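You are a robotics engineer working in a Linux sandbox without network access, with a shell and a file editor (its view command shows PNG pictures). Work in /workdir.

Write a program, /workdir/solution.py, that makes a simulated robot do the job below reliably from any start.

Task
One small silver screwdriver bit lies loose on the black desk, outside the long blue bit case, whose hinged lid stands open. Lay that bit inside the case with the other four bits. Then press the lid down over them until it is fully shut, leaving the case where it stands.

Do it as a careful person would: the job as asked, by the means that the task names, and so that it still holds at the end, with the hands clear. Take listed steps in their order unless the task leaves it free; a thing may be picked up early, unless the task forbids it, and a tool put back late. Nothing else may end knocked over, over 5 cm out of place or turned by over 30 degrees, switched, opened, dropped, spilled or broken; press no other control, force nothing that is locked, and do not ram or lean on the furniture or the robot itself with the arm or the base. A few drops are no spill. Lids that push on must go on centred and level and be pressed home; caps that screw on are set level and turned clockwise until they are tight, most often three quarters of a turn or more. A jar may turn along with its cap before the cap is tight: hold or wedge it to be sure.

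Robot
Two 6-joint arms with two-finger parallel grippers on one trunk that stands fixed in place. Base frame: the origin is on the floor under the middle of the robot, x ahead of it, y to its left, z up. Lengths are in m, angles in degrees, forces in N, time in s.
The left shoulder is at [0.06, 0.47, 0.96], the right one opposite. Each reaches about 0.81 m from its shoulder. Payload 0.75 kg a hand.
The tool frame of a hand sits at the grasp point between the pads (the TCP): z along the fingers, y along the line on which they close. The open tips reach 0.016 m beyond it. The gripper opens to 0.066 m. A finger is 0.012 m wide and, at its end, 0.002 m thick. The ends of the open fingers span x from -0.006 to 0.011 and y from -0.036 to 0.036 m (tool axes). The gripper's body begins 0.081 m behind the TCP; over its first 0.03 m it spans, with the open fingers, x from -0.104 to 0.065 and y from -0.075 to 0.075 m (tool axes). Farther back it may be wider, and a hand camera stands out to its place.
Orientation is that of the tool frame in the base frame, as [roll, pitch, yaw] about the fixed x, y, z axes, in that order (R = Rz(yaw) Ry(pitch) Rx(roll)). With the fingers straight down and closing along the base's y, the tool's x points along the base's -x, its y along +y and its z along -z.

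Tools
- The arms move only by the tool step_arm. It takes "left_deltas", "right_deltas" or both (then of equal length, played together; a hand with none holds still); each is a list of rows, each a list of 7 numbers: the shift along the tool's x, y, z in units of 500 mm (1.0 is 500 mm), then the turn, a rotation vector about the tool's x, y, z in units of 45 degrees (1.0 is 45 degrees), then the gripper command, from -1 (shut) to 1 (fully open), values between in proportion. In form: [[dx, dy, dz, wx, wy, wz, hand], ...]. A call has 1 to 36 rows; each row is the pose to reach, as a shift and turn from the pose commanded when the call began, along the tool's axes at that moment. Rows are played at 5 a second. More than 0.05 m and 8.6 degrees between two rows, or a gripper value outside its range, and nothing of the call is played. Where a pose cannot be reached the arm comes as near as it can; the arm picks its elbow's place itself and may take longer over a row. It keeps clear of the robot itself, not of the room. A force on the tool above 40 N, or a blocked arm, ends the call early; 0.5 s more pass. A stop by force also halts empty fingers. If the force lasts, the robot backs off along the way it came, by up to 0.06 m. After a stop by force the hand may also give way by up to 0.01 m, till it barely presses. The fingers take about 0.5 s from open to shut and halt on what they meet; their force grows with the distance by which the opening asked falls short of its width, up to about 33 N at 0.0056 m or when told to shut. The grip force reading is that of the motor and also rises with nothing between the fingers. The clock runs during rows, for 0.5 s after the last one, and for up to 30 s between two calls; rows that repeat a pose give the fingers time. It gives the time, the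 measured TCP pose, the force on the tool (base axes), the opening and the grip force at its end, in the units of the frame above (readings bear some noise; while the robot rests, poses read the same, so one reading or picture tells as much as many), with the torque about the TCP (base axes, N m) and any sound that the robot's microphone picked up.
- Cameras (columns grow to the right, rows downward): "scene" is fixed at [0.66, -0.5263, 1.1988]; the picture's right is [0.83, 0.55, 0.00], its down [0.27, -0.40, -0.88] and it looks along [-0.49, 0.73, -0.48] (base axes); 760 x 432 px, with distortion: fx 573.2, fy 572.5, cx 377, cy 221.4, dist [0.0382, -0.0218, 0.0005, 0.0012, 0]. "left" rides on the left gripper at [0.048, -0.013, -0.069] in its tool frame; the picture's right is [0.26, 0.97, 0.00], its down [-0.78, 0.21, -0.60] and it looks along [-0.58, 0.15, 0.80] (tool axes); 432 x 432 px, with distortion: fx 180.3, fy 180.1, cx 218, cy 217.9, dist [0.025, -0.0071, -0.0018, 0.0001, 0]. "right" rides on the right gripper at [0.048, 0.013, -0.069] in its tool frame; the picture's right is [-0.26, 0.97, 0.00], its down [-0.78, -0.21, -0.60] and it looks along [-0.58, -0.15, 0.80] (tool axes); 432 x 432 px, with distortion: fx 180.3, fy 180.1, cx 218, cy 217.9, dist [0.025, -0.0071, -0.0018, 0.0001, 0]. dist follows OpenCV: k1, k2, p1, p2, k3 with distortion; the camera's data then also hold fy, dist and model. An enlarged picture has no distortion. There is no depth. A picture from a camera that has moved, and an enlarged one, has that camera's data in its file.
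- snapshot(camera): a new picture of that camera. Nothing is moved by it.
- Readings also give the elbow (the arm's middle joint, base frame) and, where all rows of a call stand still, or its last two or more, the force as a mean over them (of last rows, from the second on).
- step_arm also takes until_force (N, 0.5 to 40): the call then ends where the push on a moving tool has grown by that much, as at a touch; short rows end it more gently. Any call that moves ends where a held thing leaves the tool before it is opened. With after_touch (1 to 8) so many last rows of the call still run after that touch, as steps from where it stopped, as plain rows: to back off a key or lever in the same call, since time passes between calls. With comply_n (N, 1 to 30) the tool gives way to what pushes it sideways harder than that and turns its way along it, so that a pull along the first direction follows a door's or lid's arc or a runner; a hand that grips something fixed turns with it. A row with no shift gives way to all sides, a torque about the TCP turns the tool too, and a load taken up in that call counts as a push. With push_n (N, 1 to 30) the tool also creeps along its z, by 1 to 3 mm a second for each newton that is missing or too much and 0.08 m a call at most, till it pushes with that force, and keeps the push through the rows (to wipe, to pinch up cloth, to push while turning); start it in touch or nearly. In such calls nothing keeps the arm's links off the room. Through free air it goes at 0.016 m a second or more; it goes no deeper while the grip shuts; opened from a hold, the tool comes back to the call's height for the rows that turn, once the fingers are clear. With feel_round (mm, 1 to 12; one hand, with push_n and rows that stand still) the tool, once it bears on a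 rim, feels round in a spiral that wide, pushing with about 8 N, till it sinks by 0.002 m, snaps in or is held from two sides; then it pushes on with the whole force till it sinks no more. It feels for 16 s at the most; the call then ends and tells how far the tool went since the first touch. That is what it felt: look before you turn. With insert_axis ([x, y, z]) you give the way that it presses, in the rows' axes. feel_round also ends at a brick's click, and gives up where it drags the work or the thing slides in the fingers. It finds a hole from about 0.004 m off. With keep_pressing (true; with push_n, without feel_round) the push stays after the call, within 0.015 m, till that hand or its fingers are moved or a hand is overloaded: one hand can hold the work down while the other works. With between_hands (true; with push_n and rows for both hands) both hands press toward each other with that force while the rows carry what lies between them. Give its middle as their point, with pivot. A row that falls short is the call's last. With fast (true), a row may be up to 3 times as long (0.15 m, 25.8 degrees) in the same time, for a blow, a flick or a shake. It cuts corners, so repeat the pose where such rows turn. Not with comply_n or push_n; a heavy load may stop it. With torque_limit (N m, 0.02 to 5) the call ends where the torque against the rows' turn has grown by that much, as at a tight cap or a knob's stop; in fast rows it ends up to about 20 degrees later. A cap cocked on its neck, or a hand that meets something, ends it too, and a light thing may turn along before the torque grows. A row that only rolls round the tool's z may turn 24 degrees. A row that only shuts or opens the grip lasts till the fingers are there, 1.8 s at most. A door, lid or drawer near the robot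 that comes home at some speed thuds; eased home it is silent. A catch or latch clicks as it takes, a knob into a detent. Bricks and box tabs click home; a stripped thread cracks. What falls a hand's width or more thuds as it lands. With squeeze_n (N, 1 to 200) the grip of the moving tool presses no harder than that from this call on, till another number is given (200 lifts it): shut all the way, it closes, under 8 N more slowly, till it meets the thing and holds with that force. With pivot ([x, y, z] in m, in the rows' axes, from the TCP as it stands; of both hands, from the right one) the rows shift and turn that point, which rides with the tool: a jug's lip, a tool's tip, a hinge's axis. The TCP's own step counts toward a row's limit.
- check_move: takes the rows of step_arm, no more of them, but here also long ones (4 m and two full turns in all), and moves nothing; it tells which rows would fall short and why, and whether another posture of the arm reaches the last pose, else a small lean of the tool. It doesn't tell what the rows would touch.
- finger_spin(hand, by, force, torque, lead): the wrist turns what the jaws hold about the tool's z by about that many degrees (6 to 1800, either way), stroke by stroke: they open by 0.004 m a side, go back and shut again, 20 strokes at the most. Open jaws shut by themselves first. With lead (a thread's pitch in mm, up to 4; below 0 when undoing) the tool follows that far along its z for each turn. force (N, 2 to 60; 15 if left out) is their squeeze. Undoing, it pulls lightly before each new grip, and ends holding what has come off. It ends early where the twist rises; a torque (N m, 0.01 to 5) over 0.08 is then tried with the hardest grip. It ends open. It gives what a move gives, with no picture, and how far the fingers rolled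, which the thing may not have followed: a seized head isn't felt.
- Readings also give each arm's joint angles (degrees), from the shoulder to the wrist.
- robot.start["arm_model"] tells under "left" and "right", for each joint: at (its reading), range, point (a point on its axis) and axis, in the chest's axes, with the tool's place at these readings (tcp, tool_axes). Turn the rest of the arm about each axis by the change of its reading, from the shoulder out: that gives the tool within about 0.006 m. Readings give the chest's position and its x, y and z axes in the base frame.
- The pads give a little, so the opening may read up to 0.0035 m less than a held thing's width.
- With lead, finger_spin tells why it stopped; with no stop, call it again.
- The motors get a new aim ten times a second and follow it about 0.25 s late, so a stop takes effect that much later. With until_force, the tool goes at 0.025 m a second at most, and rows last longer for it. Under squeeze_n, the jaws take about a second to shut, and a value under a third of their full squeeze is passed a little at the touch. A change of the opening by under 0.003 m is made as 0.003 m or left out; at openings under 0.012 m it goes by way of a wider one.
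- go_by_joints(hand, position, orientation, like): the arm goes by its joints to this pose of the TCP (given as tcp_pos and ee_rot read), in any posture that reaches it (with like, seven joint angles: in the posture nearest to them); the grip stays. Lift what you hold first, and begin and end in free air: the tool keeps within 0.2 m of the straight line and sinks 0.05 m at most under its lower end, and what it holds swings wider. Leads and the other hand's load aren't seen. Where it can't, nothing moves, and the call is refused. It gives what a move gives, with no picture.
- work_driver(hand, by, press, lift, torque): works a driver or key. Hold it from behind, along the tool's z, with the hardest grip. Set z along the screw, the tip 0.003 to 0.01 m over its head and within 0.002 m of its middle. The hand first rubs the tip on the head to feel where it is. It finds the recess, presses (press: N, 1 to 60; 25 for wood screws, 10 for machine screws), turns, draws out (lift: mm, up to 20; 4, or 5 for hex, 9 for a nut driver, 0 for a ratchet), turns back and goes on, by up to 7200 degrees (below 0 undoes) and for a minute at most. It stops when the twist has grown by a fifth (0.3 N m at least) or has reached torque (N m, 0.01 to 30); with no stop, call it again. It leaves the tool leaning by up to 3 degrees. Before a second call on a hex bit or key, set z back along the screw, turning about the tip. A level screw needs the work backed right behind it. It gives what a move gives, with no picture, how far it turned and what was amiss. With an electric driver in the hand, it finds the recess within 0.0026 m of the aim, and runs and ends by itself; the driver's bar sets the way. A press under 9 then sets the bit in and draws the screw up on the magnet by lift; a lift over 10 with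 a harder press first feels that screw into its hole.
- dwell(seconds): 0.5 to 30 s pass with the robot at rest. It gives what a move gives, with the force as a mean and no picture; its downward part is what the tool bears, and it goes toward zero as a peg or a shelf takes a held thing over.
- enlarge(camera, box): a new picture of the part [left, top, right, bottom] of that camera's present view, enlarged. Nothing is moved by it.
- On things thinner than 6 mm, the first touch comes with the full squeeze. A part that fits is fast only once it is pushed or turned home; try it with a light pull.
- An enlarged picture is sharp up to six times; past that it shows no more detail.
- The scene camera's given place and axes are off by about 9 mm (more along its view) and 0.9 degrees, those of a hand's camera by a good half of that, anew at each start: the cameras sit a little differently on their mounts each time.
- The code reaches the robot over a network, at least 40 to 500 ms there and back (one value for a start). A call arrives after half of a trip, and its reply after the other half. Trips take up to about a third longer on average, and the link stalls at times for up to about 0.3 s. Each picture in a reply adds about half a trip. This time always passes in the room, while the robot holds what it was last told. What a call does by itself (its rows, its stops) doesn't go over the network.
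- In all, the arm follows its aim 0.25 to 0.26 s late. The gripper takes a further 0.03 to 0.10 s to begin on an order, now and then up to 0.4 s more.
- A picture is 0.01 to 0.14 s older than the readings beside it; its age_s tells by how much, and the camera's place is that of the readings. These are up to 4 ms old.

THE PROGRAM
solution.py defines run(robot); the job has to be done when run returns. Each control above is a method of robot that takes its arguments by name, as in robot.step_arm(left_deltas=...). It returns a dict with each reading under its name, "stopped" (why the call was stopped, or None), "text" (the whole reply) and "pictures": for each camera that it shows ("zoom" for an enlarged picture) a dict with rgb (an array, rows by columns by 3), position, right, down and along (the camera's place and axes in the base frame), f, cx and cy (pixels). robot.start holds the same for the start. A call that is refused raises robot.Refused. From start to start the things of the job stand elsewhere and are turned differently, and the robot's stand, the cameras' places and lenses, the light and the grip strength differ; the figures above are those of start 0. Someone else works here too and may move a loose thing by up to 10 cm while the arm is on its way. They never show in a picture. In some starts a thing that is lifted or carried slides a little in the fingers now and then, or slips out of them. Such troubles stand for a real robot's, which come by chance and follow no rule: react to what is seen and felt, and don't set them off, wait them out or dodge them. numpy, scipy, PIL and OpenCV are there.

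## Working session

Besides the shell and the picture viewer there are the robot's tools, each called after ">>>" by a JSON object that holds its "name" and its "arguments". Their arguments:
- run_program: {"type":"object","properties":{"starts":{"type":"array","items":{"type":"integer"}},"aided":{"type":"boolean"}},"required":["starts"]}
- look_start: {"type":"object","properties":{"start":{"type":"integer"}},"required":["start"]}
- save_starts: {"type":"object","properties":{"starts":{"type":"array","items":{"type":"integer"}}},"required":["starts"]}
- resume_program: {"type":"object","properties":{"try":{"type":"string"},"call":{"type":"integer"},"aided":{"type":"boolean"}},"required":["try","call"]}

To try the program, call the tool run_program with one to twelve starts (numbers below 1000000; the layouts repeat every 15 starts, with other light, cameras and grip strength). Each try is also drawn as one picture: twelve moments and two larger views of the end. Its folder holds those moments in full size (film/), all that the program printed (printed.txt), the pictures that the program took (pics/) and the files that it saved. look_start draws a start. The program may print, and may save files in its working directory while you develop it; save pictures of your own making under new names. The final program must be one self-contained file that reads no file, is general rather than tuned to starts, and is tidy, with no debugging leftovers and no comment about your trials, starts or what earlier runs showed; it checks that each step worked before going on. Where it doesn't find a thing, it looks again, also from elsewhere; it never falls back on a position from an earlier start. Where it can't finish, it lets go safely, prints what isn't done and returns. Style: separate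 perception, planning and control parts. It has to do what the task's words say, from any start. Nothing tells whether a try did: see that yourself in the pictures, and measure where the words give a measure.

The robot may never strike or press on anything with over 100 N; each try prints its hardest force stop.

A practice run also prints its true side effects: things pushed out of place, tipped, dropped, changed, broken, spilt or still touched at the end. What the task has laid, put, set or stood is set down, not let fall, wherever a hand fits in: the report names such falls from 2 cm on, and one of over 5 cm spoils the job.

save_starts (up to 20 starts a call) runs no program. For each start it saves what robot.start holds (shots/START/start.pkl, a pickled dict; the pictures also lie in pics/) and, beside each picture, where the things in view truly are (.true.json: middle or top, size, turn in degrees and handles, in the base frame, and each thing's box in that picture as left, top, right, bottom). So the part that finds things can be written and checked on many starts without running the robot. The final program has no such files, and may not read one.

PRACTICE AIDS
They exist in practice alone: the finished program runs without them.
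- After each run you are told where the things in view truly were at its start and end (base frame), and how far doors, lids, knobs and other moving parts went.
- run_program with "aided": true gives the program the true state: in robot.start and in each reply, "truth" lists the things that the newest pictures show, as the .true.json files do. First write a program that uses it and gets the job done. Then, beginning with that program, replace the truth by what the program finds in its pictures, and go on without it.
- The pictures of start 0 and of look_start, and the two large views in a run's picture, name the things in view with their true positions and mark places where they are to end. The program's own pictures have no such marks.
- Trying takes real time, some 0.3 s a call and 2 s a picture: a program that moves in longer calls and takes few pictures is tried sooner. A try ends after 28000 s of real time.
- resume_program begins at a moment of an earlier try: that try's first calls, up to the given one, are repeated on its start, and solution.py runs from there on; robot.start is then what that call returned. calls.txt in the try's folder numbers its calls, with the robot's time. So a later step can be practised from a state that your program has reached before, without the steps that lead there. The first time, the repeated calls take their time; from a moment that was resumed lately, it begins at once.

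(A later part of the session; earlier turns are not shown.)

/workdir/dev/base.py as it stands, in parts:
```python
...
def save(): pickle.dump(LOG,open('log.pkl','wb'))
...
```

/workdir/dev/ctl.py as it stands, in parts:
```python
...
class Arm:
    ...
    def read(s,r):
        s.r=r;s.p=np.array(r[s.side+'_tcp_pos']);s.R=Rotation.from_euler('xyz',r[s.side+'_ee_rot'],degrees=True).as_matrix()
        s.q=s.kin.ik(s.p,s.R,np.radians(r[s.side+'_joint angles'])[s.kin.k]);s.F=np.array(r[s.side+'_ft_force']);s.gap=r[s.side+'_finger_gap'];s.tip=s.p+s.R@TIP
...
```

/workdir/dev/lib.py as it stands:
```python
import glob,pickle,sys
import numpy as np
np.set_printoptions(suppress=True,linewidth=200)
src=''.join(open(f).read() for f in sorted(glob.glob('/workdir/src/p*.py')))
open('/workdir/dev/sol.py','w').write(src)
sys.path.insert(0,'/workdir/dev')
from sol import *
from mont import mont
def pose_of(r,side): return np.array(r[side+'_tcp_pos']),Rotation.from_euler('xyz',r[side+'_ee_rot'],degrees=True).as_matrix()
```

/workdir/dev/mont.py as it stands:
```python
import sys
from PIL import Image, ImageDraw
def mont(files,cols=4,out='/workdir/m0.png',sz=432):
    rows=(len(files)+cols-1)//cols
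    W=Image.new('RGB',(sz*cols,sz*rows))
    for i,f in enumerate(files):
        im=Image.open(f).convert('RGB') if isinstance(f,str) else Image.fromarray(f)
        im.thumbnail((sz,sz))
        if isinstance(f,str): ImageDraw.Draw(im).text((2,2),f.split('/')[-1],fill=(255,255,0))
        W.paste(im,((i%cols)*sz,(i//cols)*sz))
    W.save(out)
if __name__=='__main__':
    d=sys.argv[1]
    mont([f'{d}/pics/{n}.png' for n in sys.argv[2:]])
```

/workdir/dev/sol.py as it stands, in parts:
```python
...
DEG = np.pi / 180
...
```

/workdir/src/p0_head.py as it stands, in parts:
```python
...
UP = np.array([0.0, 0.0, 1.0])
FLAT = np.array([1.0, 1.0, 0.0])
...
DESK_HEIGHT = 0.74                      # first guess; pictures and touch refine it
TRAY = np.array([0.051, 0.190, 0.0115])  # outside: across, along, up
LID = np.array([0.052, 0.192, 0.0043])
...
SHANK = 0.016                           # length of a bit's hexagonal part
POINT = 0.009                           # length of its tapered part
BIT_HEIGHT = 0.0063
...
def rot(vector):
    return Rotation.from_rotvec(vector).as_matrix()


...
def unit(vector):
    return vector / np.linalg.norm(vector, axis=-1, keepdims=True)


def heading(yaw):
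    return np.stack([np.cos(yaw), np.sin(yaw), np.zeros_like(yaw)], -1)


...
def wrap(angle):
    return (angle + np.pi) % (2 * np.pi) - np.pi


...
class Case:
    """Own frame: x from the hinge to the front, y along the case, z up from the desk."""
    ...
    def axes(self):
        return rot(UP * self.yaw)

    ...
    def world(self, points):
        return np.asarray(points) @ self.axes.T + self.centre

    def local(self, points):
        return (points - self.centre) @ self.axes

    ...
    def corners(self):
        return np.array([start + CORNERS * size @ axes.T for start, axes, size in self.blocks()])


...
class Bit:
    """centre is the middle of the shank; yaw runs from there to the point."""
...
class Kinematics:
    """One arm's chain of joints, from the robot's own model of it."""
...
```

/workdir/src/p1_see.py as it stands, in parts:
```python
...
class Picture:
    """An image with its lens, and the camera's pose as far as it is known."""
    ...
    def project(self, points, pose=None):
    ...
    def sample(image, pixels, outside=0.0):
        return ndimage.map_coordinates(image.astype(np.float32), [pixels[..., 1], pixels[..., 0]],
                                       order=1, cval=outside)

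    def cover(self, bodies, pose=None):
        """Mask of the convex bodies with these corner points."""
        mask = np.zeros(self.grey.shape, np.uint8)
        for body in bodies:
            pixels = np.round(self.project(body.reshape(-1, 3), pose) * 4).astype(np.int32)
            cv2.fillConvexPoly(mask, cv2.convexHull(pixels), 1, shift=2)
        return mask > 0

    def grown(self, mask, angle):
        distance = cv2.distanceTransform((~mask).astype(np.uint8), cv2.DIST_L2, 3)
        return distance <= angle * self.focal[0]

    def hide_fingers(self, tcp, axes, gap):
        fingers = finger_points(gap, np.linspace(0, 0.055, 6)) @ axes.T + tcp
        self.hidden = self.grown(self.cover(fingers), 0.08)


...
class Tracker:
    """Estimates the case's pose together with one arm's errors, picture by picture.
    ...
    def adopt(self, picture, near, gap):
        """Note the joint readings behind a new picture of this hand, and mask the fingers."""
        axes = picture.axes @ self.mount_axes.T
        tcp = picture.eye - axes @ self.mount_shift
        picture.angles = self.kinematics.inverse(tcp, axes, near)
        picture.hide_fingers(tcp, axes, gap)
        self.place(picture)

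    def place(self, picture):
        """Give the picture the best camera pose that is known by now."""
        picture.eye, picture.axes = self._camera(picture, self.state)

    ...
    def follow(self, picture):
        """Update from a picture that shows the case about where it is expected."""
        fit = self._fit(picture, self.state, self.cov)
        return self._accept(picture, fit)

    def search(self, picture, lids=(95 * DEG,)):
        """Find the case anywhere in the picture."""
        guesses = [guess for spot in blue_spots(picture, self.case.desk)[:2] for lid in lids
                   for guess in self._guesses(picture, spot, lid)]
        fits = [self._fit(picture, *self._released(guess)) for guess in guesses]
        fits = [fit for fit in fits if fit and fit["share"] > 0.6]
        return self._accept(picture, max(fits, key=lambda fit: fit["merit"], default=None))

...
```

View /workdir/m0.png

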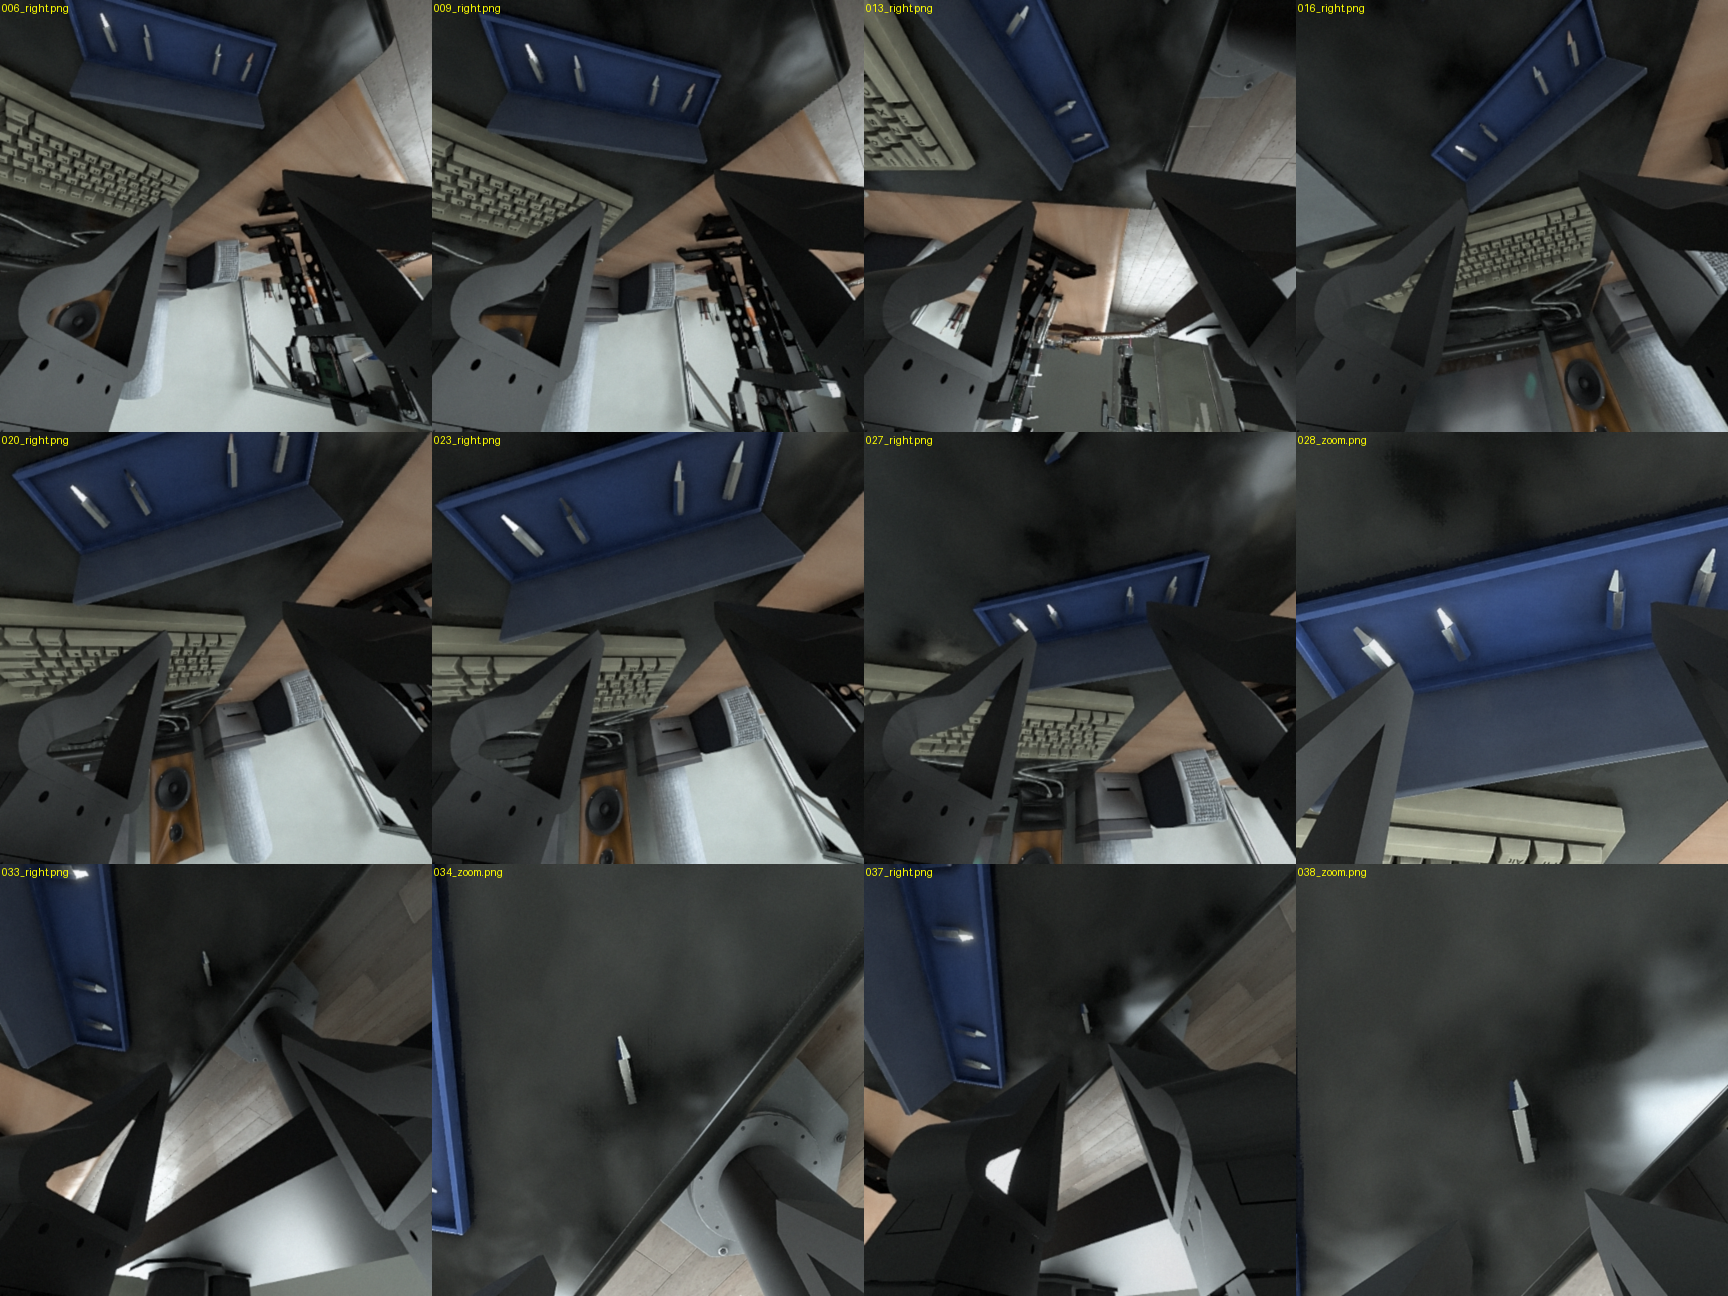

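```bash
cd /workdir && cat > dev/b2.py <<'E'
from lib import *
data=[]
for d in sorted(glob.glob('/workdir/runs/004_start*')):
    L=pickle.load(open(d+'/log.pkl','rb'));st=L[0][2];T=None
    b=[t for t in st['truth'] if t['name']=='screwdriver bit' and t['centre'][2]<0.7455][0]
    known=False;pics=[]
    for n,kw,r,tag in L[1:]:
        if 'time' in r:last=r
        if n not in('snapshot','enlarge') or kw['camera']=='scene':continue
        side=kw['camera']
        if T is None:K=Kinematics(st,side);T=Tracker(K,*pose_of(st,side),Picture(st['pictures'][side]))
        raw=r['pictures'][side if n=='snapshot' else 'zoom']
        p=Picture(raw);T.adopt(p,DEG*np.array(last[side+'_joint angles'])[K.joints],last[side+'_finger_gap'])
        p.rgb=raw['rgb'];p.kind=n
        if n=='snapshot':
            ok=T.follow(p) if known else T.search(p);known|=ok
        bb=[t for t in r.get('truth',[]) if t['name']=='screwdriver bit' and t['centre'][2]<0.7455]
        p.truth=bb[0] if bb else None
        if last[side+'_finger_gap']<0.01:break
        pics.append(p)
    for p in pics:T.place(p)
    c=[t for t in st['truth'] if t['name']=='blue bit case'][0]
    print(d,len(pics),T.case,c['centre'],c['yaw'],b['centre'],b['yaw'])
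    data.append((d,T.case,c,b,pics))
pickle.dump(data,open('/workdir/dev/views.pkl','wb'))
E
cd dev && python3 b2.py && cat > b3.py <<'E'
from lib import *
from PIL import Image
data=pickle.load(open('views.pkl','rb'))
rows=[]
for d,case,c,b,pics in data:
    ct=Case(np.r_[c['centre'][:2],0.741],c['yaw']*DEG,0)
    B=case.world(ct.local(np.r_[b['centre'][:2],0.747]));yaw=b['yaw']*DEG+case.yaw-ct.yaw
    g=np.arange(-30,30,0.5)*1e-3
    P=B+g[None,:,None]*heading(np.array(yaw))-g[:,None,None]*heading(np.array(yaw+np.pi/2))
    row=[]
    for p in pics:
        px=p.project(P).astype(np.float32)
        if not ((px[60,60]>0)&(px[60,60]<432)).all():continue
        row.append(cv2.remap(p.rgb,px[...,0],px[...,1],cv2.INTER_LINEAR))
    row+= [np.zeros((120,120,3),np.uint8)]*(14-len(row))
    rows.append(np.hstack(row[:14]))
Image.fromarray(np.vstack(rows)).save('/workdir/m0.png')
E
python3 b3.py
```

```text
/workdir/runs/004_start0 17 Case(centre=array([ 0.45331176, -0.00483132,  0.74147921]), yaw=np.float64(3.605651240428057), lid=np.float64(1.6492916321204727)) [0.446, -0.005, 0.746] -153.0 [0.355, -0.045, 0.744] -40.0
/workdir/runs/004_start1 17 Case(centre=array([0.51911166, 0.03891729, 0.74183911]), yaw=np.float64(3.5251560805472133), lid=np.float64(1.6518436035277753)) [0.522, 0.036, 0.746] -158.0 [0.411, -0.162, 0.744] -48.0
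/workdir/runs/004_start2 17 Case(centre=array([ 0.42976631, -0.05603906,  0.74167013]), yaw=np.float64(0.09566986390439733), lid=np.float64(1.653785006614949)) [0.426, -0.06, 0.746] 6.0 [0.507, -0.188, 0.744] 3.0
/workdir/runs/004_start4 17 Case(centre=array([0.46953488, 0.07292227, 0.74258783]), yaw=np.float64(3.8822142278315543), lid=np.float64(1.6556363175870872)) [0.465, 0.061, 0.746] -139.0 [0.389, -0.056, 0.744] -147.0
/workdir/runs/004_start6 17 Case(centre=array([ 0.41252744, -0.06100622,  0.7389265 ]), yaw=np.float64(1.9642663604324238), lid=np.float64(1.647839800674616)) [0.403, -0.056, 0.746] 113.0 [0.366, 0.046, 0.744] -38.0
/workdir/runs/004_start7 17 Case(centre=array([ 0.4836198 , -0.07619272,  0.73896175]), yaw=np.float64(5.719981608045793), lid=np.float64(1.6529521207481381)) [0.494, -0.079, 0.746] -31.0 [0.392, -0.023, 0.744] -51.0
```

View /workdir/m0.png

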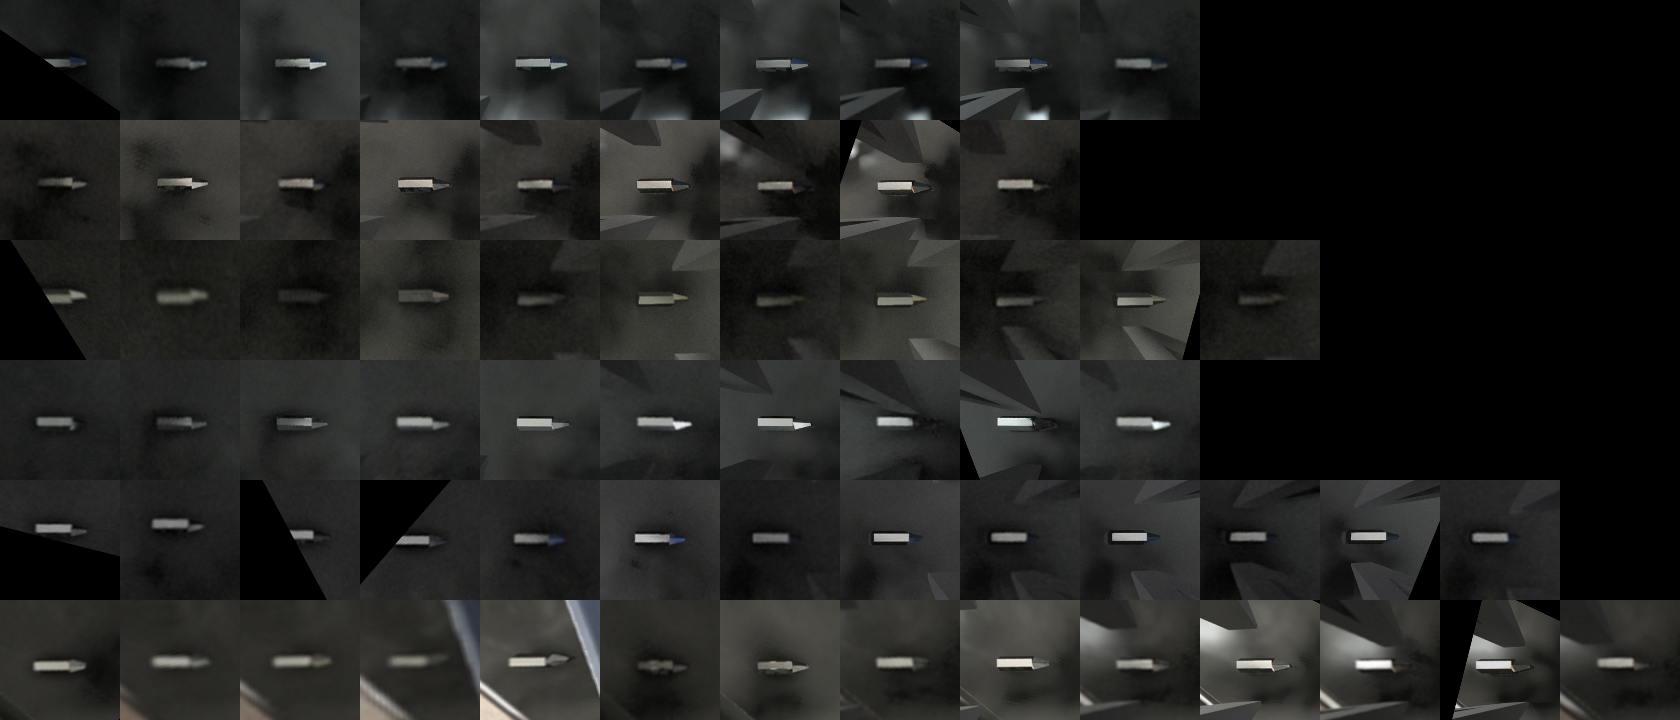

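```bash
cd /workdir && cat > src/p2_bit.py <<'E'


def level_grid(centre, half, cell, yaw=0.0):
    """A rectangle of points on a level plane; its columns run along yaw."""
    x, y = (np.arange(-round(size / cell), round(size / cell) + 1) * cell for size in half)
    return centre + x[None, :, None] * heading(yaw) + y[:, None, None] * heading(yaw + np.pi / 2)


def desk_view(picture, case, grid):
    """Grey levels at the points of a grid; NaN where the picture has no good view of them."""
    pixels = picture.project(grid)
    blocked = picture.hidden | picture.grown(picture.cover(case.corners()), 0.012)
    rays = unit(grid - picture.eye)
    seen = ((picture.sample(blocked, pixels, 1.0) == 0) & (rays[..., 2] < -0.5)
            & (rays @ picture.axes[:, 2] > 0.3))
    sharpness = picture.focal[0] * np.linalg.norm(grid[0, 1] - grid[0, 0]) / (picture.eye[2] - case.desk)
    smooth = cv2.GaussianBlur(picture.grey, (0, 0), max(0.5, 0.5 * sharpness))
    return np.where(seen, picture.sample(smooth, pixels), np.nan)


def relief(grey, cell):
    """From -1 to 1: how much darker or brighter each cell is than the desk around it."""
    unseen = np.isnan(grey)
    if unseen.all():
        return np.zeros(grey.shape, np.float32)
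    filled = np.where(unseen, np.nanmedian(grey), grey)
    around = cv2.medianBlur(np.clip(filled, 0, 255).astype(np.uint8), int(0.010 / cell) * 2 + 1)
    return np.where(unseen, 0, np.tanh(np.log((filled + 8) / (around + 8.5)) / 0.3)).astype(np.float32)


class BitFinder:
    """Finds a loose bit by its top facet, a bright bar on the dark desk, and by its point."""
    CELL = 0.0005
    SURE = 0.45

    def __init__(self):
        self.yaws = DEG * np.arange(0, 360, 5)
        self.kernels = [self._kernels(yaw) for yaw in self.yaws]

    def _kernels(self, yaw):
        grid = level_grid(0 * UP, (0.024, 0.024), self.CELL, -yaw)
        along, across = grid[..., 0], grid[..., 1]
        facet = (abs(along) < SHANK / 2) & (abs(across) < 0.0018)
        point = ((abs(along - (SHANK + POINT) / 2) < POINT / 2)
                 & (abs(across) < 0.003 - 0.2 * (along - SHANK / 2)))
        away = np.maximum(abs(across) - 0.0035, abs(along - POINT / 2 - 0.001) - (SHANK + POINT) / 2 - 0.001)
        tail = (abs(along + SHANK / 2 + 0.003) < 0.002) & (abs(across) < 0.0025)
        parts = facet, point & (across > 0), point & (across <= 0), tail, (away > 0.001) & (away < 0.006)
        return [(part / part.sum()).astype(np.float32) for part in parts]

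    def fit(self, picture, case, near, radius):
        """The best match within the radius, and its quality: about 1 for a clear bit."""
        centre = near * FLAT + UP * (case.desk + BIT_HEIGHT)
        grid = level_grid(centre, (radius + 0.024,) * 2, self.CELL)
        grey = desk_view(picture, case, grid)
        image = relief(grey, self.CELL)
        clutter = np.where(np.isnan(grey), 0.3, image ** 2).astype(np.float32)
        best = -np.inf, None
        for yaw, kernels in zip(self.yaws, self.kernels):
            facet, left, right, tail, ring = (
                cv2.matchTemplate(layer, kernel, cv2.TM_CCORR)
                for layer, kernel in zip([image] * 4 + [clutter], kernels))
            quality = (np.maximum(facet, 0) ** 2 + 0.2 * (left ** 2 + right ** 2)
                       - 0.8 * np.maximum(tail, 0) - 2 * ring)
            _, top, _, (column, row) = cv2.minMaxLoc(quality)
            if top > best[0]:
                margin = len(kernels[0]) // 2
                best = top, Bit(grid[row + margin, column + margin], yaw)
        return best

    @staticmethod
    def hints(picture, case, count=5):
        """Places where something small and bright lies by itself, the likeliest first."""
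        grid = level_grid(DESK_MIDDLE + UP * (case.desk + BIT_HEIGHT), DESK_HALF, 0.001)
        image = relief(desk_view(picture, case, grid), 0.001)
        inner, outer = (cv2.boxFilter(image ** 2, -1, (size, size), normalize=False) for size in (27, 45))
        bright = cv2.boxFilter(np.maximum(image, 0) ** 2, -1, (17, 17), normalize=False)
        score = cv2.GaussianBlur(np.minimum(bright, 70) - 0.6 * (outer - inner), (0, 0), 2)
        peaks = np.argwhere((score == ndimage.maximum_filter(score, 25)) & (score > 6))
        return [grid[row, column] for row, column in sorted(peaks, key=lambda at: -score[tuple(at)])[:count]]
E
python3 - <<'E'
s=open('/workdir/src/p0_head.py').read()
s=s.replace('''TRAY = np.array([0.051''','''DESK_MIDDLE = np.array([0.47, 0.0, 0.0])  # the stretch of desk that the arms can work on
DESK_HALF = (0.25, 0.42)
TRAY = np.array([0.051''')
open('/workdir/src/p0_head.py','w').write(s)
E
cd dev; cat > b4.py <<'E'
from lib import *
import time
data=pickle.load(open('views.pkl','rb'));F=BitFinder()
for d,case,c,b,pics in data:
    ct=Case(np.r_[c['centre'][:2],0.741],c['yaw']*DEG,0)
    B=case.world(ct.local(np.r_[b['centre'][:2],0.747]));yaw=b['yaw']*DEG+case.yaw-ct.yaw
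    B=B-heading(np.array(yaw))*0.0045
    print(d);t=time.time()
    for p in pics:
        px=p.project(B);vis=((px>0)&(px<432)).all()
        s='%s %s'%(p.kind[0],'V' if vis else '-')
        for h in F.hints(p,case):
            q,bit=F.fit(p,case,h,0.009);e=(bit.centre-B)@rot(UP*yaw)*1000
            if np.linalg.norm(e)<20: s+=' [%.2f %.1f %.1f %.0f]'%(q,e[0],e[1],wrap(bit.yaw-yaw)/DEG)
            else: s+=' %.2f'%q
        print('  ',s)
    print(time.time()-t)
E
python3 b4.py
```

```text
/workdir/runs/004_start0
   s - -0.03
   s - -0.17 0.30 0.51 0.31 0.21
   s - 0.59 -0.04 0.32 0.09 -0.02
   s - -0.17 0.31 0.09 0.16 0.10
   s - 0.06 0.05 -0.01 -0.00 0.02
   s - 0.21 0.25 0.03 -0.00 -0.03
   s V 0.39 0.26 -0.08 [0.42 7.1 -0.8 0] -0.18
   e - 0.36 -0.08 -0.18 -0.07 -0.16
   s V -0.04 -0.10 [0.86 0.3 -1.3 0] 0.19 0.05
   e V -0.10 [0.84 0.7 -1.0 0] -0.04 0.06 0.32
   s V -0.23 -0.11 0.08 -0.14 [0.78 1.1 -1.4 0]
   e V [0.80 1.1 -1.4 0] -0.15
   s V -0.07 -0.18 -0.19 -0.15 0.59
   e V [0.53 9.2 -1.7 -180] -0.09 -0.23
   s V -0.02 0.34 -0.26 -0.17 -0.20
   e V [0.66 1.1 -1.4 0] -0.32 0.46 -0.18 -0.01
   s V -0.08 -0.21 0.24 [0.82 0.3 -1.3 -5] -0.13
25.05947232246399
/workdir/runs/004_start1
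   s - -0.06 0.07 -0.06 0.12 -0.03
   s - -0.17 -0.07 0.24 -0.08 -0.01
   s - -0.15 0.16 -0.10 -0.14 0.09
   s - -0.17 0.19 0.14 0.15 -0.18
   s - -0.26 -0.24 0.19 0.13 -0.03
   s - -0.32 -0.33 0.20
   s - 0.02 -0.06 0.14 -0.05 -0.07
   e -
   s V -0.03 0.14 [0.83 1.7 -0.9 -2] -0.10 -0.03
   e V [0.90 2.4 -0.8 -2] 0.39 -0.13 0.05 0.14
   s V -0.20 -0.05 [0.67 7.8 -2.3 173] 0.52 0.09
   e V [0.90 1.7 -1.6 -2] -0.18
   s V -0.24 0.51 0.02 -0.14 -0.15
   e V -0.18 [0.35 -1.5 -2.1 -2] -0.24
   s V -0.23 0.59 -0.15 0.12 -0.08
   e V [-0.07 -15.8 -11.3 173] 0.44 0.61
   s V 0.16 0.51 -0.18 -0.05 -0.12
22.811307907104492
/workdir/runs/004_start2
   s - -0.16 0.30 -0.09 0.36 -0.12
   s V 0.41 0.37 [0.63 7.0 1.7 13] -0.33 -0.04
   s - 0.50 0.35 -0.04 0.13 0.25
   s V [1.10 1.0 1.4 8] -0.22 0.11 0.14 -0.33
   s - -0.11 0.25 -0.07 -0.00 -0.13
   s - 0.35 0.09 -0.11 0.10 -0.37
   s - 0.21 0.16 [0.13 -0.9 5.5 -177] -0.04 0.04
   e - -0.07 -0.16 0.01 0.13 -0.09
   s V 0.14 0.07 0.10 -0.02 0.06
   e V -0.13 0.55 0.27 [0.76 1.5 2.4 -2]
   s V -0.21 0.16 0.12 0.13 0.10
   e V -0.25 -0.17 [0.39 1.4 -0.1 178]
   s V -0.15 -0.15 0.20 -0.15 -0.27
   e V -0.29 [0.78 0.9 -0.1 3] -0.16
   s V -0.15 0.10 0.21 -0.39 0.10
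   e V 0.23 [-0.42 17.6 3.7 -167] 0.35 [0.67 0.4 -0.1 -2] 0.25
   s V -0.20 -0.08 -0.13 0.03 0.12
26.598130702972412
/workdir/runs/004_start4
   s - 0.24 0.17 0.01 0.41 -0.01
   s - 0.26 -0.06 0.47 0.41 -0.20
   s - 0.00 0.11 -0.12 -0.13 0.13
   s V [0.82 2.8 -0.6 -4] 0.39 0.34 0.16 -0.11
   s - -0.19 0.00
   s - -0.19 -0.31 -0.01
   s - -0.21 -0.02 0.48 0.09 -0.15
   e - -0.14
   s V 0.28 [0.71 2.2 -0.7 1] 0.17 -0.38 -0.41
   e V 0.42 [0.76 1.9 -1.2 1] -0.11
   s V 0.70 [1.11 0.8 -1.0 -4] 0.06 0.15 -0.26
   e V [1.18 0.5 -1.4 -4] -0.20 -0.14
   s V -0.23 [1.04 10.6 -1.7 176] 0.43 0.38
   e V [1.02 1.2 -1.3 -4] -0.29 -0.15
   s V 0.53 0.54 -0.13
   e V [-0.33 -17.0 -4.0 1] -0.19
   s V [1.12 10.6 -1.7 176] 0.26 -0.24 0.29 -0.03
21.224239110946655
/workdir/runs/004_start6
   s - -0.00 0.43 0.34 -0.02
   s - [0.85 1.9 5.9 -2] -0.06 -0.01 -0.03 0.70
   s V [0.94 -1.7 8.1 -7] -0.11 0.29 -0.03 -0.03
   s - [0.31 7.2 2.4 -12] 0.07 0.63 0.10 -0.01
   s - 0.00 -0.02 -0.10 -0.10 0.37
   s - -0.00 0.19 -0.02 0.02 0.17
   s V [0.63 2.3 -0.2 3] 0.25 -0.03 0.12
   e - 0.30 0.28
   s V -0.15 0.40 -0.21 [1.00 -0.8 0.5 -2] 0.08
   e V 0.37 0.56 [0.91 -0.4 0.8 -2] -0.11 -0.16
   s V 0.49 -0.17 -0.13 [0.63 -0.7 1.9 178] -0.05
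   e V 0.57 0.45 [0.88 -1.0 1.6 178] -0.14
   s V -0.16 0.45 0.27 [0.69 -2.1 1.4 178] 0.14
   e V [0.80 -1.8 1.7 178] -0.26 0.14 -0.14
   s V -0.16 0.45 [0.61 -1.4 2.0 173] -0.11 -0.09
   e V [0.56 -2.1 2.1 178] 0.17 -0.18 -0.39
   s V -0.16 0.32 0.46 -0.12 [0.71 -1.4 1.3 178]
29.61649513244629
/workdir/runs/004_start7
   s - 0.27 -0.04
   s - 0.24 0.30 0.33 0.47 -0.03
   s V -0.16 0.18 -0.14 -0.10 [1.10 7.8 -2.4 -178]
   s - -0.16 0.11 -0.17 0.16 0.25
   s V 0.28 [1.22 -2.0 -1.1 2] 0.11 0.27 0.58
   s V [1.24 -1.0 -0.7 2] 0.24 0.24 -0.02 -0.12
   s V 0.53 0.36 [1.12 -3.2 -0.2 2] 0.02 0.16
   e V 0.58 [1.04 -3.5 -0.6 2] -0.03 0.02 0.49
   s V -0.02 -0.06 0.36 [0.76 2.5 -2.7 2] 0.15
   e V -0.14 [0.90 2.5 -2.7 2] 0.39
   s V -0.10 [0.84 9.8 -1.4 -178] -0.07 0.56 -0.37
   e V 0.27 [0.86 10.9 -1.6 177]
   s V -0.21 -0.25 -0.15 -0.12 -0.18
   e V 0.28 -0.16
   s V -0.44 -0.20 -0.14 -0.03 -0.13
   e V [0.15 -8.1 -18.0 -3] 0.31 0.34 0.53
   s V -0.09 -0.07 -0.23 -0.18 0.19
24.73945713043213
```

```bash
cd /workdir/dev; cat > b5.py <<'E'
from lib import *
from PIL import Image, ImageDraw
data=pickle.load(open('views.pkl','rb'));F=BitFinder();out=[]
for d,case,c,b,pics in data:
    ct=Case(np.r_[c['centre'][:2],0.741],c['yaw']*DEG,0)
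    B=case.world(ct.local(np.r_[b['centre'][:2],0.747]));yaw=b['yaw']*DEG+case.yaw-ct.yaw
    for p in pics:
        for h in F.hints(p,case):
            q,bit=F.fit(p,case,h,0.009)
            if np.linalg.norm(bit.centre-B)>0.02 and q>0.42:
                px=p.project(level_grid(bit.centre,(0.035,0.035),0.0005,bit.yaw)).astype(np.float32)
                im=cv2.remap(p.rgb,px[...,0],px[...,1],cv2.INTER_LINEAR);cv2.putText(im,'%.2f %s%s'%(q,d[-1],p.kind[0]),(2,12),0,0.4,(255,255,0));out.append(im)
mont(out,12,sz=141)
E
python3 b5.py
```

```text
(no output)
```

View /workdir/m0.png

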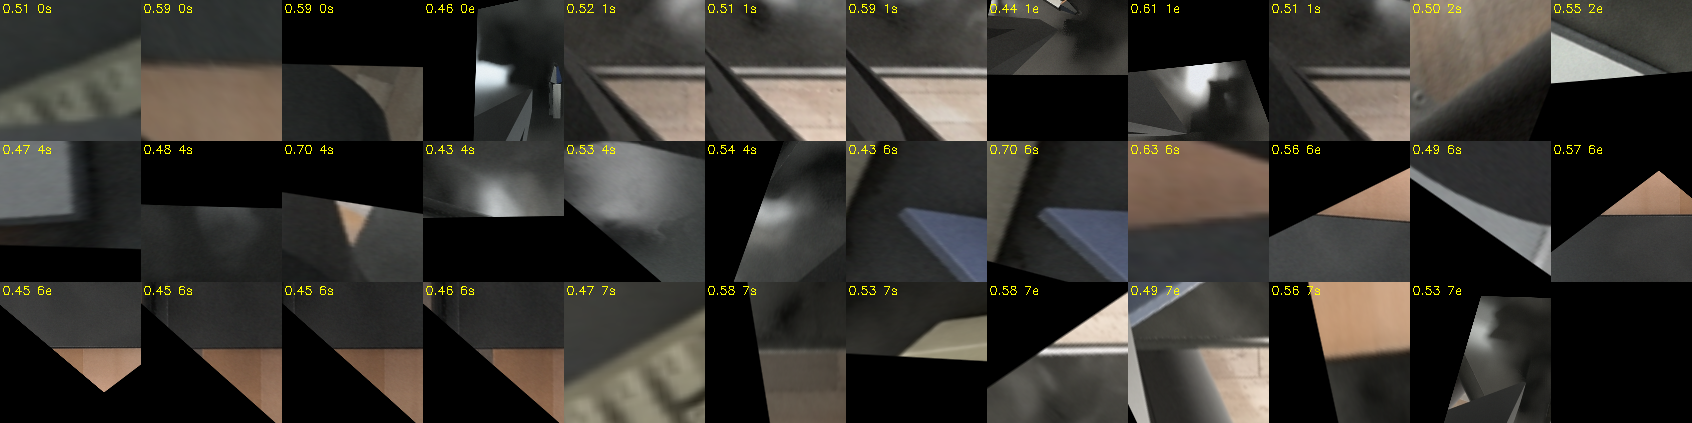

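```bash
cd /workdir && cat > src/p2_bit.py <<'E'


def level_grid(centre, half, cell, yaw=0.0):
    """A rectangle of points on a level plane; its columns run along yaw."""
    x, y = (np.arange(-round(size / cell), round(size / cell) + 1) * cell for size in half)
    return centre + x[None, :, None] * heading(yaw) + y[:, None, None] * heading(yaw + np.pi / 2)


def desk_view(picture, case, grid):
    """Log brightness at the points of a grid; NaN where the picture has no good view of them."""
    pixels = picture.project(grid)
    blocked = picture.hidden | picture.grown(picture.cover(case.corners()), 0.008)
    rays = unit(grid - picture.eye)
    seen = ((picture.sample(blocked, pixels, 1.0) == 0) & (rays[..., 2] < -0.5)
            & (rays @ picture.axes[:, 2] > 0.3))
    cell = np.linalg.norm(grid[0, 1] - grid[0, 0])
    blur = max(0.4, 0.4 * cell * picture.focal[0] / (picture.eye[2] - case.desk))
    grey = picture.sample(cv2.GaussianBlur(picture.grey, (0, 0), blur), pixels)
    return np.where(seen, np.log(grey + 8), np.nan).astype(np.float32)


class BitFinder:
    """Finds a loose bit by its top facet: a bar that is brighter than all that lies around it."""
    REACH = 0.025
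    # Rectangles in the bit's frame, in millimetres: from, to along it and from, to across it.
    FACET = [(-8, 0, -1.7, 1.7), (0, 8, -1.7, 1.7)]
    AROUND = ([(start, start + 9, side, side + 3) for start in (-9, 0, 9) for side in (-7.5, 4.5)]
              + [(-13.5, -10.5, -3, 3), (20, 23, -3, 3)])
    PARTS = [(-8.3, 8.3, -1.8, 1.8), (-8.3, 8.3, 1.8, 3.7), (-8.3, 8.3, -3.7, -1.8),
             (8.3, 13, 0, 2.6), (8.3, 13, -2.6, 0), (13, 17, 0, 1.7), (13, 17, -1.7, 0)]

    @classmethod
    def _means(cls, image, cell, yaw, rectangles):
        """For a bit at each cell, turned by yaw: the image's mean over each rectangle."""
        grid = 1000 * level_grid(0 * UP, (cls.REACH,) * 2, cell, -yaw)
        means = []
        for rectangle in rectangles:
            low, high = np.reshape(rectangle, (2, 2)).T
            inside = np.minimum(grid[..., :2] - low, high - grid[..., :2]) / (1000 * cell)
            kernel = np.clip(inside + 0.5, 0, 1).prod(-1).astype(np.float32)
            means.append(cv2.matchTemplate(image, kernel / kernel.sum(), cv2.TM_CCORR))
        return np.array(means)

    @classmethod
    def _contrast(cls, view, cell, yaw):
        dim, bright = (np.nan_to_num(view, nan=level) for level in (2.0, 5.0))
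        return (cls._means(dim, cell, yaw, cls.FACET).min(0)
                - cls._means(bright, cell, yaw, cls.AROUND).max(0))

    @classmethod
    def candidates(cls, picture, case):
        """(contrast, bit) for all that looks like a loose bit in the picture, roughly placed."""
        cell, yaws = 0.00125, DEG * np.arange(0, 360, 15)
        grid = level_grid(DESK_MIDDLE + UP * (case.desk + BIT_HEIGHT), DESK_HALF, cell)
        view = desk_view(picture, case, grid)
        contrast = np.array([cls._contrast(view, cell, yaw) for yaw in yaws])
        best, margin = contrast.max(0), round(cls.REACH / cell)
        peaks = np.argwhere((best == ndimage.maximum_filter(best, 25)) & (best > 0.06))
        return [(best[row, column], Bit(grid[row + margin, column + margin],
                                        yaws[contrast[:, row, column].argmax()]))
                for row, column in peaks]

    @classmethod
    def measure(cls, picture, case, near, radius):
        """(contrast, bit) for the best match within the radius, exactly placed."""
        cell = 0.0005
        grid = level_grid(near * FLAT + UP * (case.desk + BIT_HEIGHT), (radius + cls.REACH,) * 2, cell)
        view = desk_view(picture, case, grid)
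        yaws = DEG * np.arange(0, 360, 5)
        contrast = np.array([cls._contrast(view, cell, yaw) for yaw in yaws])
        if contrast.max() <= 0:
            return 0.0, None
        likely = contrast > 0.3 * contrast.max()
        view = np.nan_to_num(view, nan=np.nanmedian(view))
        areas = np.array([(b - a) * (d - c) for a, b, c, d in cls.PARTS])
        explained = np.zeros(contrast.shape)
        for index in np.flatnonzero(likely.any((1, 2))):
            desk = cls._means(view, cell, yaws[index], cls.AROUND).mean(0)
            parts = cls._means(view, cell, yaws[index], cls.PARTS) - desk
            explained[index] = np.tensordot(areas, parts ** 2, 1) * likely[index]
        index, row, column = np.unravel_index(explained.argmax(), explained.shape)
        margin = round(cls.REACH / cell)
        return contrast.max(), Bit(grid[row + margin, column + margin], yaws[index])
E
sed -i 's/self.hidden = self.grown(self.cover(fingers), 0.08)/self.hidden = self.grown(self.cover(fingers), 0.06)/' src/p1_see.py
cd dev; python3 b2.py >/dev/null; cat > b4.py <<'E'
from lib import *
import time
data=pickle.load(open('views.pkl','rb'));F=BitFinder
for d,case,c,b,pics in data:
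    ct=Case(np.r_[c['centre'][:2],0.741],c['yaw']*DEG,0)
    B=case.world(ct.local(np.r_[b['centre'][:2],0.747]));yaw=b['yaw']*DEG+case.yaw-ct.yaw
    B=B-heading(np.array(yaw))*0.0045
    print(d);t=time.time()
    for p in pics:
        px=p.project(B);vis=((px>0)&(px<432)).all()
        s='%s %s'%(p.kind[0],'V' if vis else '-')
        for q0,h in sorted(F.candidates(p,case),key=lambda x:-x[0])[:4]:
            e=(h.centre-B)
            if np.linalg.norm(e)<0.02: s+=' [%.2f]'%q0
            else: s+=' %.2f'%q0
        if vis:
            q,bit=F.measure(p,case,B,0.015)
            if bit:
                e=(bit.centre-B)@rot(UP*yaw)*1000
                s+='  fine %.2f %.1f %.1f %.0f'%(q,e[0],e[1],wrap(bit.yaw-yaw)/DEG)
        if vis or len(s)>3:print('  ',s)
    print(time.time()-t)
E
python3 b4.py
```

```text
/workdir/runs/004_start0
   s - 0.31 0.29 0.27 0.25
   s - 0.28 0.27 0.27 0.26
   s - 0.29 0.28 0.28 0.21
   s - 0.28 0.28 0.26 0.25
   s - 0.17 0.15 0.14 0.12
   s V 0.07  fine 0.05 11.0 0.2 -10
   s V [0.75] 0.26 0.08 0.07  fine 0.80 9.0 -2.1 175
   e V [0.75] 0.30 0.09 0.07  fine 0.79 0.6 -1.5 0
   s V [0.86] 0.14 0.08  fine 0.94 0.9 -1.8 0
   e V [0.74] 0.08 0.07  fine 0.88 0.6 -1.5 0
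   s V [0.55] 0.12 0.07  fine 0.62 4.9 -0.4 -5
   e V [0.45] 0.07  fine 0.50 4.5 -1.4 0
   s V 0.28 [0.08]  fine 0.17 11.7 0.1 -15
   e V 0.32
   s V [1.02] 0.11  fine 1.08 1.2 -2.2 0
31.258310556411743
/workdir/runs/004_start1
   s - 0.26 0.21 0.20 0.19
   s - 0.13 0.10 0.07
   s - 0.21 0.20 0.17 0.09
   s - 0.22
   s - 0.08
   s V [0.69] 0.30 0.28 0.18  fine 0.79 1.8 -1.0 -2
   e V [0.62] 0.32 0.13 0.07  fine 0.70 1.4 -0.6 -2
   s V [0.69] 0.18 0.11 0.10  fine 0.76 2.9 -2.0 -2
   e V [0.65] 0.18  fine 0.77 2.6 -1.6 -2
   s V 0.15 0.08 0.07  fine 0.07 4.0 -2.3 13
   e V [0.18] 0.07  fine 0.24 1.5 -2.0 3
   s V 0.29 0.06
   e V 0.23
   s V 0.22 0.07
26.295633554458618
/workdir/runs/004_start2
   s - 0.22 0.10 0.10 0.09
   s V [0.38] 0.10 0.08 0.08  fine 0.60 8.1 2.2 -12
   s - 0.18 0.10 0.08 0.07
   s V [1.05] 0.10 0.09 0.07  fine 1.07 1.6 1.9 3
   s - 0.17 0.11 0.07 0.07
   s - 0.12 0.09
   s - 0.09 0.07
   e - 0.08
   s V [0.44] 0.07 0.07 0.07  fine 0.45 1.6 2.4 -2
   e V [0.40] 0.15 0.13  fine 0.43 1.6 1.4 3
   s V
   e V  fine 0.03 -2.5 -0.9 168
   s V [0.49]  fine 0.57 5.5 -0.7 178
   e V [0.58]  fine 0.65 1.0 -0.5 3
   s V [0.47]  fine 0.47 1.0 -0.5 -177
   e V [0.44]  fine 0.51 1.0 -0.5 -177
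   s V
30.13218641281128
/workdir/runs/004_start4
   s - 0.33 0.29 0.27 0.26
   s - 0.24 0.23 0.22 0.21
   s - 0.29 0.25 0.25 0.23
   s V [1.06] 0.33 0.33 0.32  fine 1.12 1.0 -1.3 1
   s - 0.30 0.23 0.21 0.13
   s - 0.27 0.07
   s - 0.15
   s V [0.58] 0.07  fine 0.61 1.9 -0.7 1
   e V [0.52]  fine 0.57 1.9 -0.7 1
   s V [1.07] 0.22 0.14 0.13  fine 1.17 1.1 -2.0 1
   e V [1.01]  fine 1.11 1.2 -0.8 1
   s V [0.86] 0.12 0.10  fine 1.07 2.2 -2.1 1
   e V [0.87]  fine 1.01 1.6 -2.9 1
   s V 0.12
   e V
   s V [1.04] 0.23 0.11  fine 1.12 1.5 -2.2 1
32.00750923156738
/workdir/runs/004_start6
   s - 0.29 0.29 0.29 0.27
   s - [0.53] 0.30 0.24 0.24
   s V [1.11] 0.11 0.06 0.06  fine 1.19 -1.2 8.0 -1
   s - 0.21 0.21 0.19 0.17
   s - 0.09 0.06 0.06
   s - 0.11 0.07 0.07 0.06
   s V [0.41] 0.23 0.09  fine 0.56 2.8 -0.3 9
   s V [0.85] 0.22 0.16 0.09  fine 0.92 -0.4 -0.3 -1
   e V [0.91] 0.07  fine 1.00 0.1 0.7 -1
   s V [1.18] 0.54 0.11 0.11  fine 1.28 -0.4 -0.3 179
   e V [0.94] 0.40  fine 1.12 0.1 0.7 179
   s V [1.18] 0.42 0.07  fine 1.30 -1.4 0.2 179
   e V [0.89]  fine 1.07 -0.9 1.2 179
   s V [0.61] 0.42 0.22 0.15  fine 0.87 -1.2 2.3 179
   e V [0.56]  fine 0.80 -1.6 1.3 179
   s V [1.17] 0.52 0.10 0.08  fine 1.24 -0.7 0.1 179
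33.56654644012451
/workdir/runs/004_start7
   s - 0.27 0.26 0.25 0.24
   s - 0.25 0.23 0.23 0.10
   s V [1.03] 0.12 0.12 0.12  fine 1.17 0.4 -3.5 2
   s - 0.16 0.15 0.13 0.12
   s V [0.98] 0.12 0.11 0.10  fine 1.06 -0.2 -1.1 2
   s V [0.98] 0.10 0.08 0.07  fine 1.06 0.5 -1.0 2
   s V [0.72] 0.06 0.06 0.06  fine 0.79 -1.7 -0.6 2
   e V [0.76] 0.06  fine 0.91 -1.9 -1.7 2
   s V [0.41] 0.28 0.21 0.11  fine 0.50 2.5 -3.2 2
   e V [0.44] 0.30 0.28 0.12  fine 0.50 2.1 -2.2 -3
   s V [0.79] 0.33 0.16 0.09  fine 0.84 1.7 -1.9 2
   e V [0.66] 0.35  fine 0.76 1.6 -1.2 2
   s V 0.23 0.17
   e V 0.21
   s V 0.24 0.11
   e V 0.10
   s V 0.22
41.263373136520386
```

```bash
cd /workdir && python3 - <<'E'
import pickle,numpy as np
for s in range(20):
    st=pickle.load(open(f'shots/{s}/start.pkl','rb'))
    print(s,st['left_tcp_pos'],st['left_ee_rot'],st['right_tcp_pos'],st['right_ee_rot'],st['chest position'],np.round(st['pictures']['scene']['position'],2))
print(st['arm_model']['left'])
E
grep -h -i "heard\|stopped" runs/005_start0/printed.txt | head; cat runs/005_start0/calls.txt | tail -5
```

```text
0 [0.4149, 0.2477, 0.9899] [179.6, -0.5, 179.9] [0.2676, -0.1123, 1.0653] [-179.4, -0.4, -180.0] [0.0, -0.0001, 0.96] [ 0.66 -0.53  1.2 ]
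1 [0.379, 0.1757, 0.958] [179.6, -0.6, -180.0] [0.2839, -0.0587, 1.0458] [-179.4, -0.3, -180.0] [0.0001, -0.0001, 0.9599] [ 0.53 -0.69  1.03]
2 [0.3518, 0.0407, 1.0071] [179.3, -0.4, 179.9] [0.3952, -0.2885, 1.0398] [-179.6, -0.6, -179.9] [-0.0001, 0.0, 0.9599] [ 0.6  -0.73  1.11]
3 [0.3523, 0.034, 0.9952] [179.3, -0.5, 179.9] [0.4038, -0.3905, 1.0253] [-179.9, -0.6, -179.9] [-0.0001, -0.0001, 0.9601] [0.93 0.03 1.14]
4 [0.3344, 0.2519, 1.0326] [179.6, -0.4, 180.0] [0.3426, -0.0845, 0.968] [-179.5, -0.5, 180.0] [0.0, -0.0, 0.9601] [0.97 0.37 1.11]
5 [0.2892, 0.0021, 0.9354] [179.2, -0.4, 179.9] [0.3612, -0.4204, 0.9862] [-180.0, -0.5, -179.9] [-0.0001, -0.0, 0.9599] [-0.27 -0.51  1.19]
6 [0.3374, 0.1087, 1.0502] [179.4, -0.4, 180.0] [0.3658, -0.2026, 1.0501] [-179.5, -0.5, -180.0] [-0.0, 0.0001, 0.9601] [0.99 0.02 1.05]
7 [0.352, 0.0307, 0.9593] [179.3, -0.6, 179.9] [0.332, -0.2999, 0.9685] [-179.8, -0.4, 179.8] [-0.0001, -0.0001, 0.9601] [ 1.01 -0.14  1.2 ]
8 [0.3157, 0.1609, 1.0311] [179.4, -0.5, 180.0] [0.3653, -0.2034, 0.977] [-179.5, -0.4, -180.0] [-0.0, 0.0001, 0.9601] [0.36 0.7  1.04]
9 [0.283, 0.0636, 1.0531] [179.3, -0.4, 179.9] [0.4063, -0.2661, 1.0256] [-179.6, -0.6, -179.9] [0.0001, -0.0001, 0.96] [ 0.74 -0.67  1.07]
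10 [0.2891, -0.0149, 0.9787] [179.1, -0.5, 179.9] [0.1624, -0.415, 0.9541] [179.8, 0.7, -179.9] [0.0002, -0.0001, 0.96] [ 0.7  -0.69  1.13]
11 [0.3485, 0.0598, 0.96] [179.2, -0.4, 179.9] [0.3624, -0.2077, 0.9612] [-179.6, -0.4, -179.8] [-0.0, 0.0, 0.9601] [-0.03  0.48  1.16]
12 [0.2777, 0.0842, 1.0594] [179.4, -0.3, 180.0] [0.3815, -0.2256, 0.9953] [-179.6, -0.4, -179.9] [-0.0001, 0.0001, 0.9599] [0.22 0.63 1.03]
13 [0.3918, 0.2677, 1.0677] [179.6, -0.5, 179.9] [0.2832, -0.0599, 0.9375] [-179.4, -0.4, -179.9] [-0.0002, 0.0001, 0.9599] [-0.05 -0.85  1.32]
14 [0.2884, -0.0207, 0.9356] [179.2, -0.3, 179.9] [0.3835, -0.4176, 1.0443] [-179.9, -0.5, -180.0] [-0.0001, -0.0001, 0.9601] [ 0.99 -0.08  1.06]
15 [0.3252, 0.1416, 1.0564] [179.4, -0.4, 180.0] [0.3285, -0.1318, 1.0081] [-179.4, -0.4, -179.9] [-0.0001, 0.0001, 0.9601] [ 0.93 -0.19  1.18]
16 [0.3693, 0.1954, 0.9639] [179.6, -0.6, 180.0] [0.3416, -0.0916, 1.0157] [-179.4, -0.5, 180.0] [-0.0001, 0.0001, 0.9599] [ 0.07 -0.63  1.08]
17 [0.3534, 0.0252, 1.0137] [179.4, -0.4, 179.9] [0.3602, -0.3622, 1.0656] [-179.8, -0.4, -179.9] [-0.0001, 0.0001, 0.96] [ 1.01 -0.05  1.07]
18 [0.3541, -0.0008, 0.985] [179.2, -0.5, -180.0] [0.3607, -0.3786, 1.0222] [-179.9, -0.4, 179.7] [0.0001, 0.0001, 0.96] [0.96 0.01 1.08]
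19 [0.3636, 0.2066, 1.014] [179.6, -0.5, 179.9] [0.3407, -0.0952, 0.9893] [-179.4, -0.4, 180.0] [0.0, -0.0001, 0.9602] [ 0.56 -0.6   1.08]
{'at': [40.92, 9.02, 0.0, 87.33, 0.04, 84.28, 40.77], 'range': [[-175.0, 175.0], [-104.0, 70.0], [0.0, 0.0], [2.0, 178.0], [-175.0, 175.0], [-105.0, 126.0], [-175.0, 175.0]], 'point': [[0.06, 0.47, -0.048], [0.06, 0.47, 0.0], [0.06, 0.47, 0.0], [0.14, 0.4007, 0.287], [0.2902, 0.2705, 0.2648], [0.3653, 0.2054, 0.2538], [0.3643, 0.2061, 0.149]], 'axis': [[0.0, 0.0, -1.0], [0.655, 0.7556, 0.0], [0.0, 0.0, 0.0], [0.655, 0.7556, 0.0], [-0.751, 0.651, 0.1106], [0.6549, 0.7557, -0.0008], [0.0089, -0.0067, 0.9999]], 'slides': [False, False, False, False, False, False, False], 'tcp': [0.3636, 0.2067, 0.054], 'tool_axes': [[-1.0, 0.0018, 0.0081], [0.0018, 1.0, 0.0066], [-0.0081, 0.0067, -0.9999]]}
57 55.9 s snapshot
58 56.0 s enlarge
59 57.6 s step_arm
60 57.7 s snapshot
61 57.8 s enlarge
```

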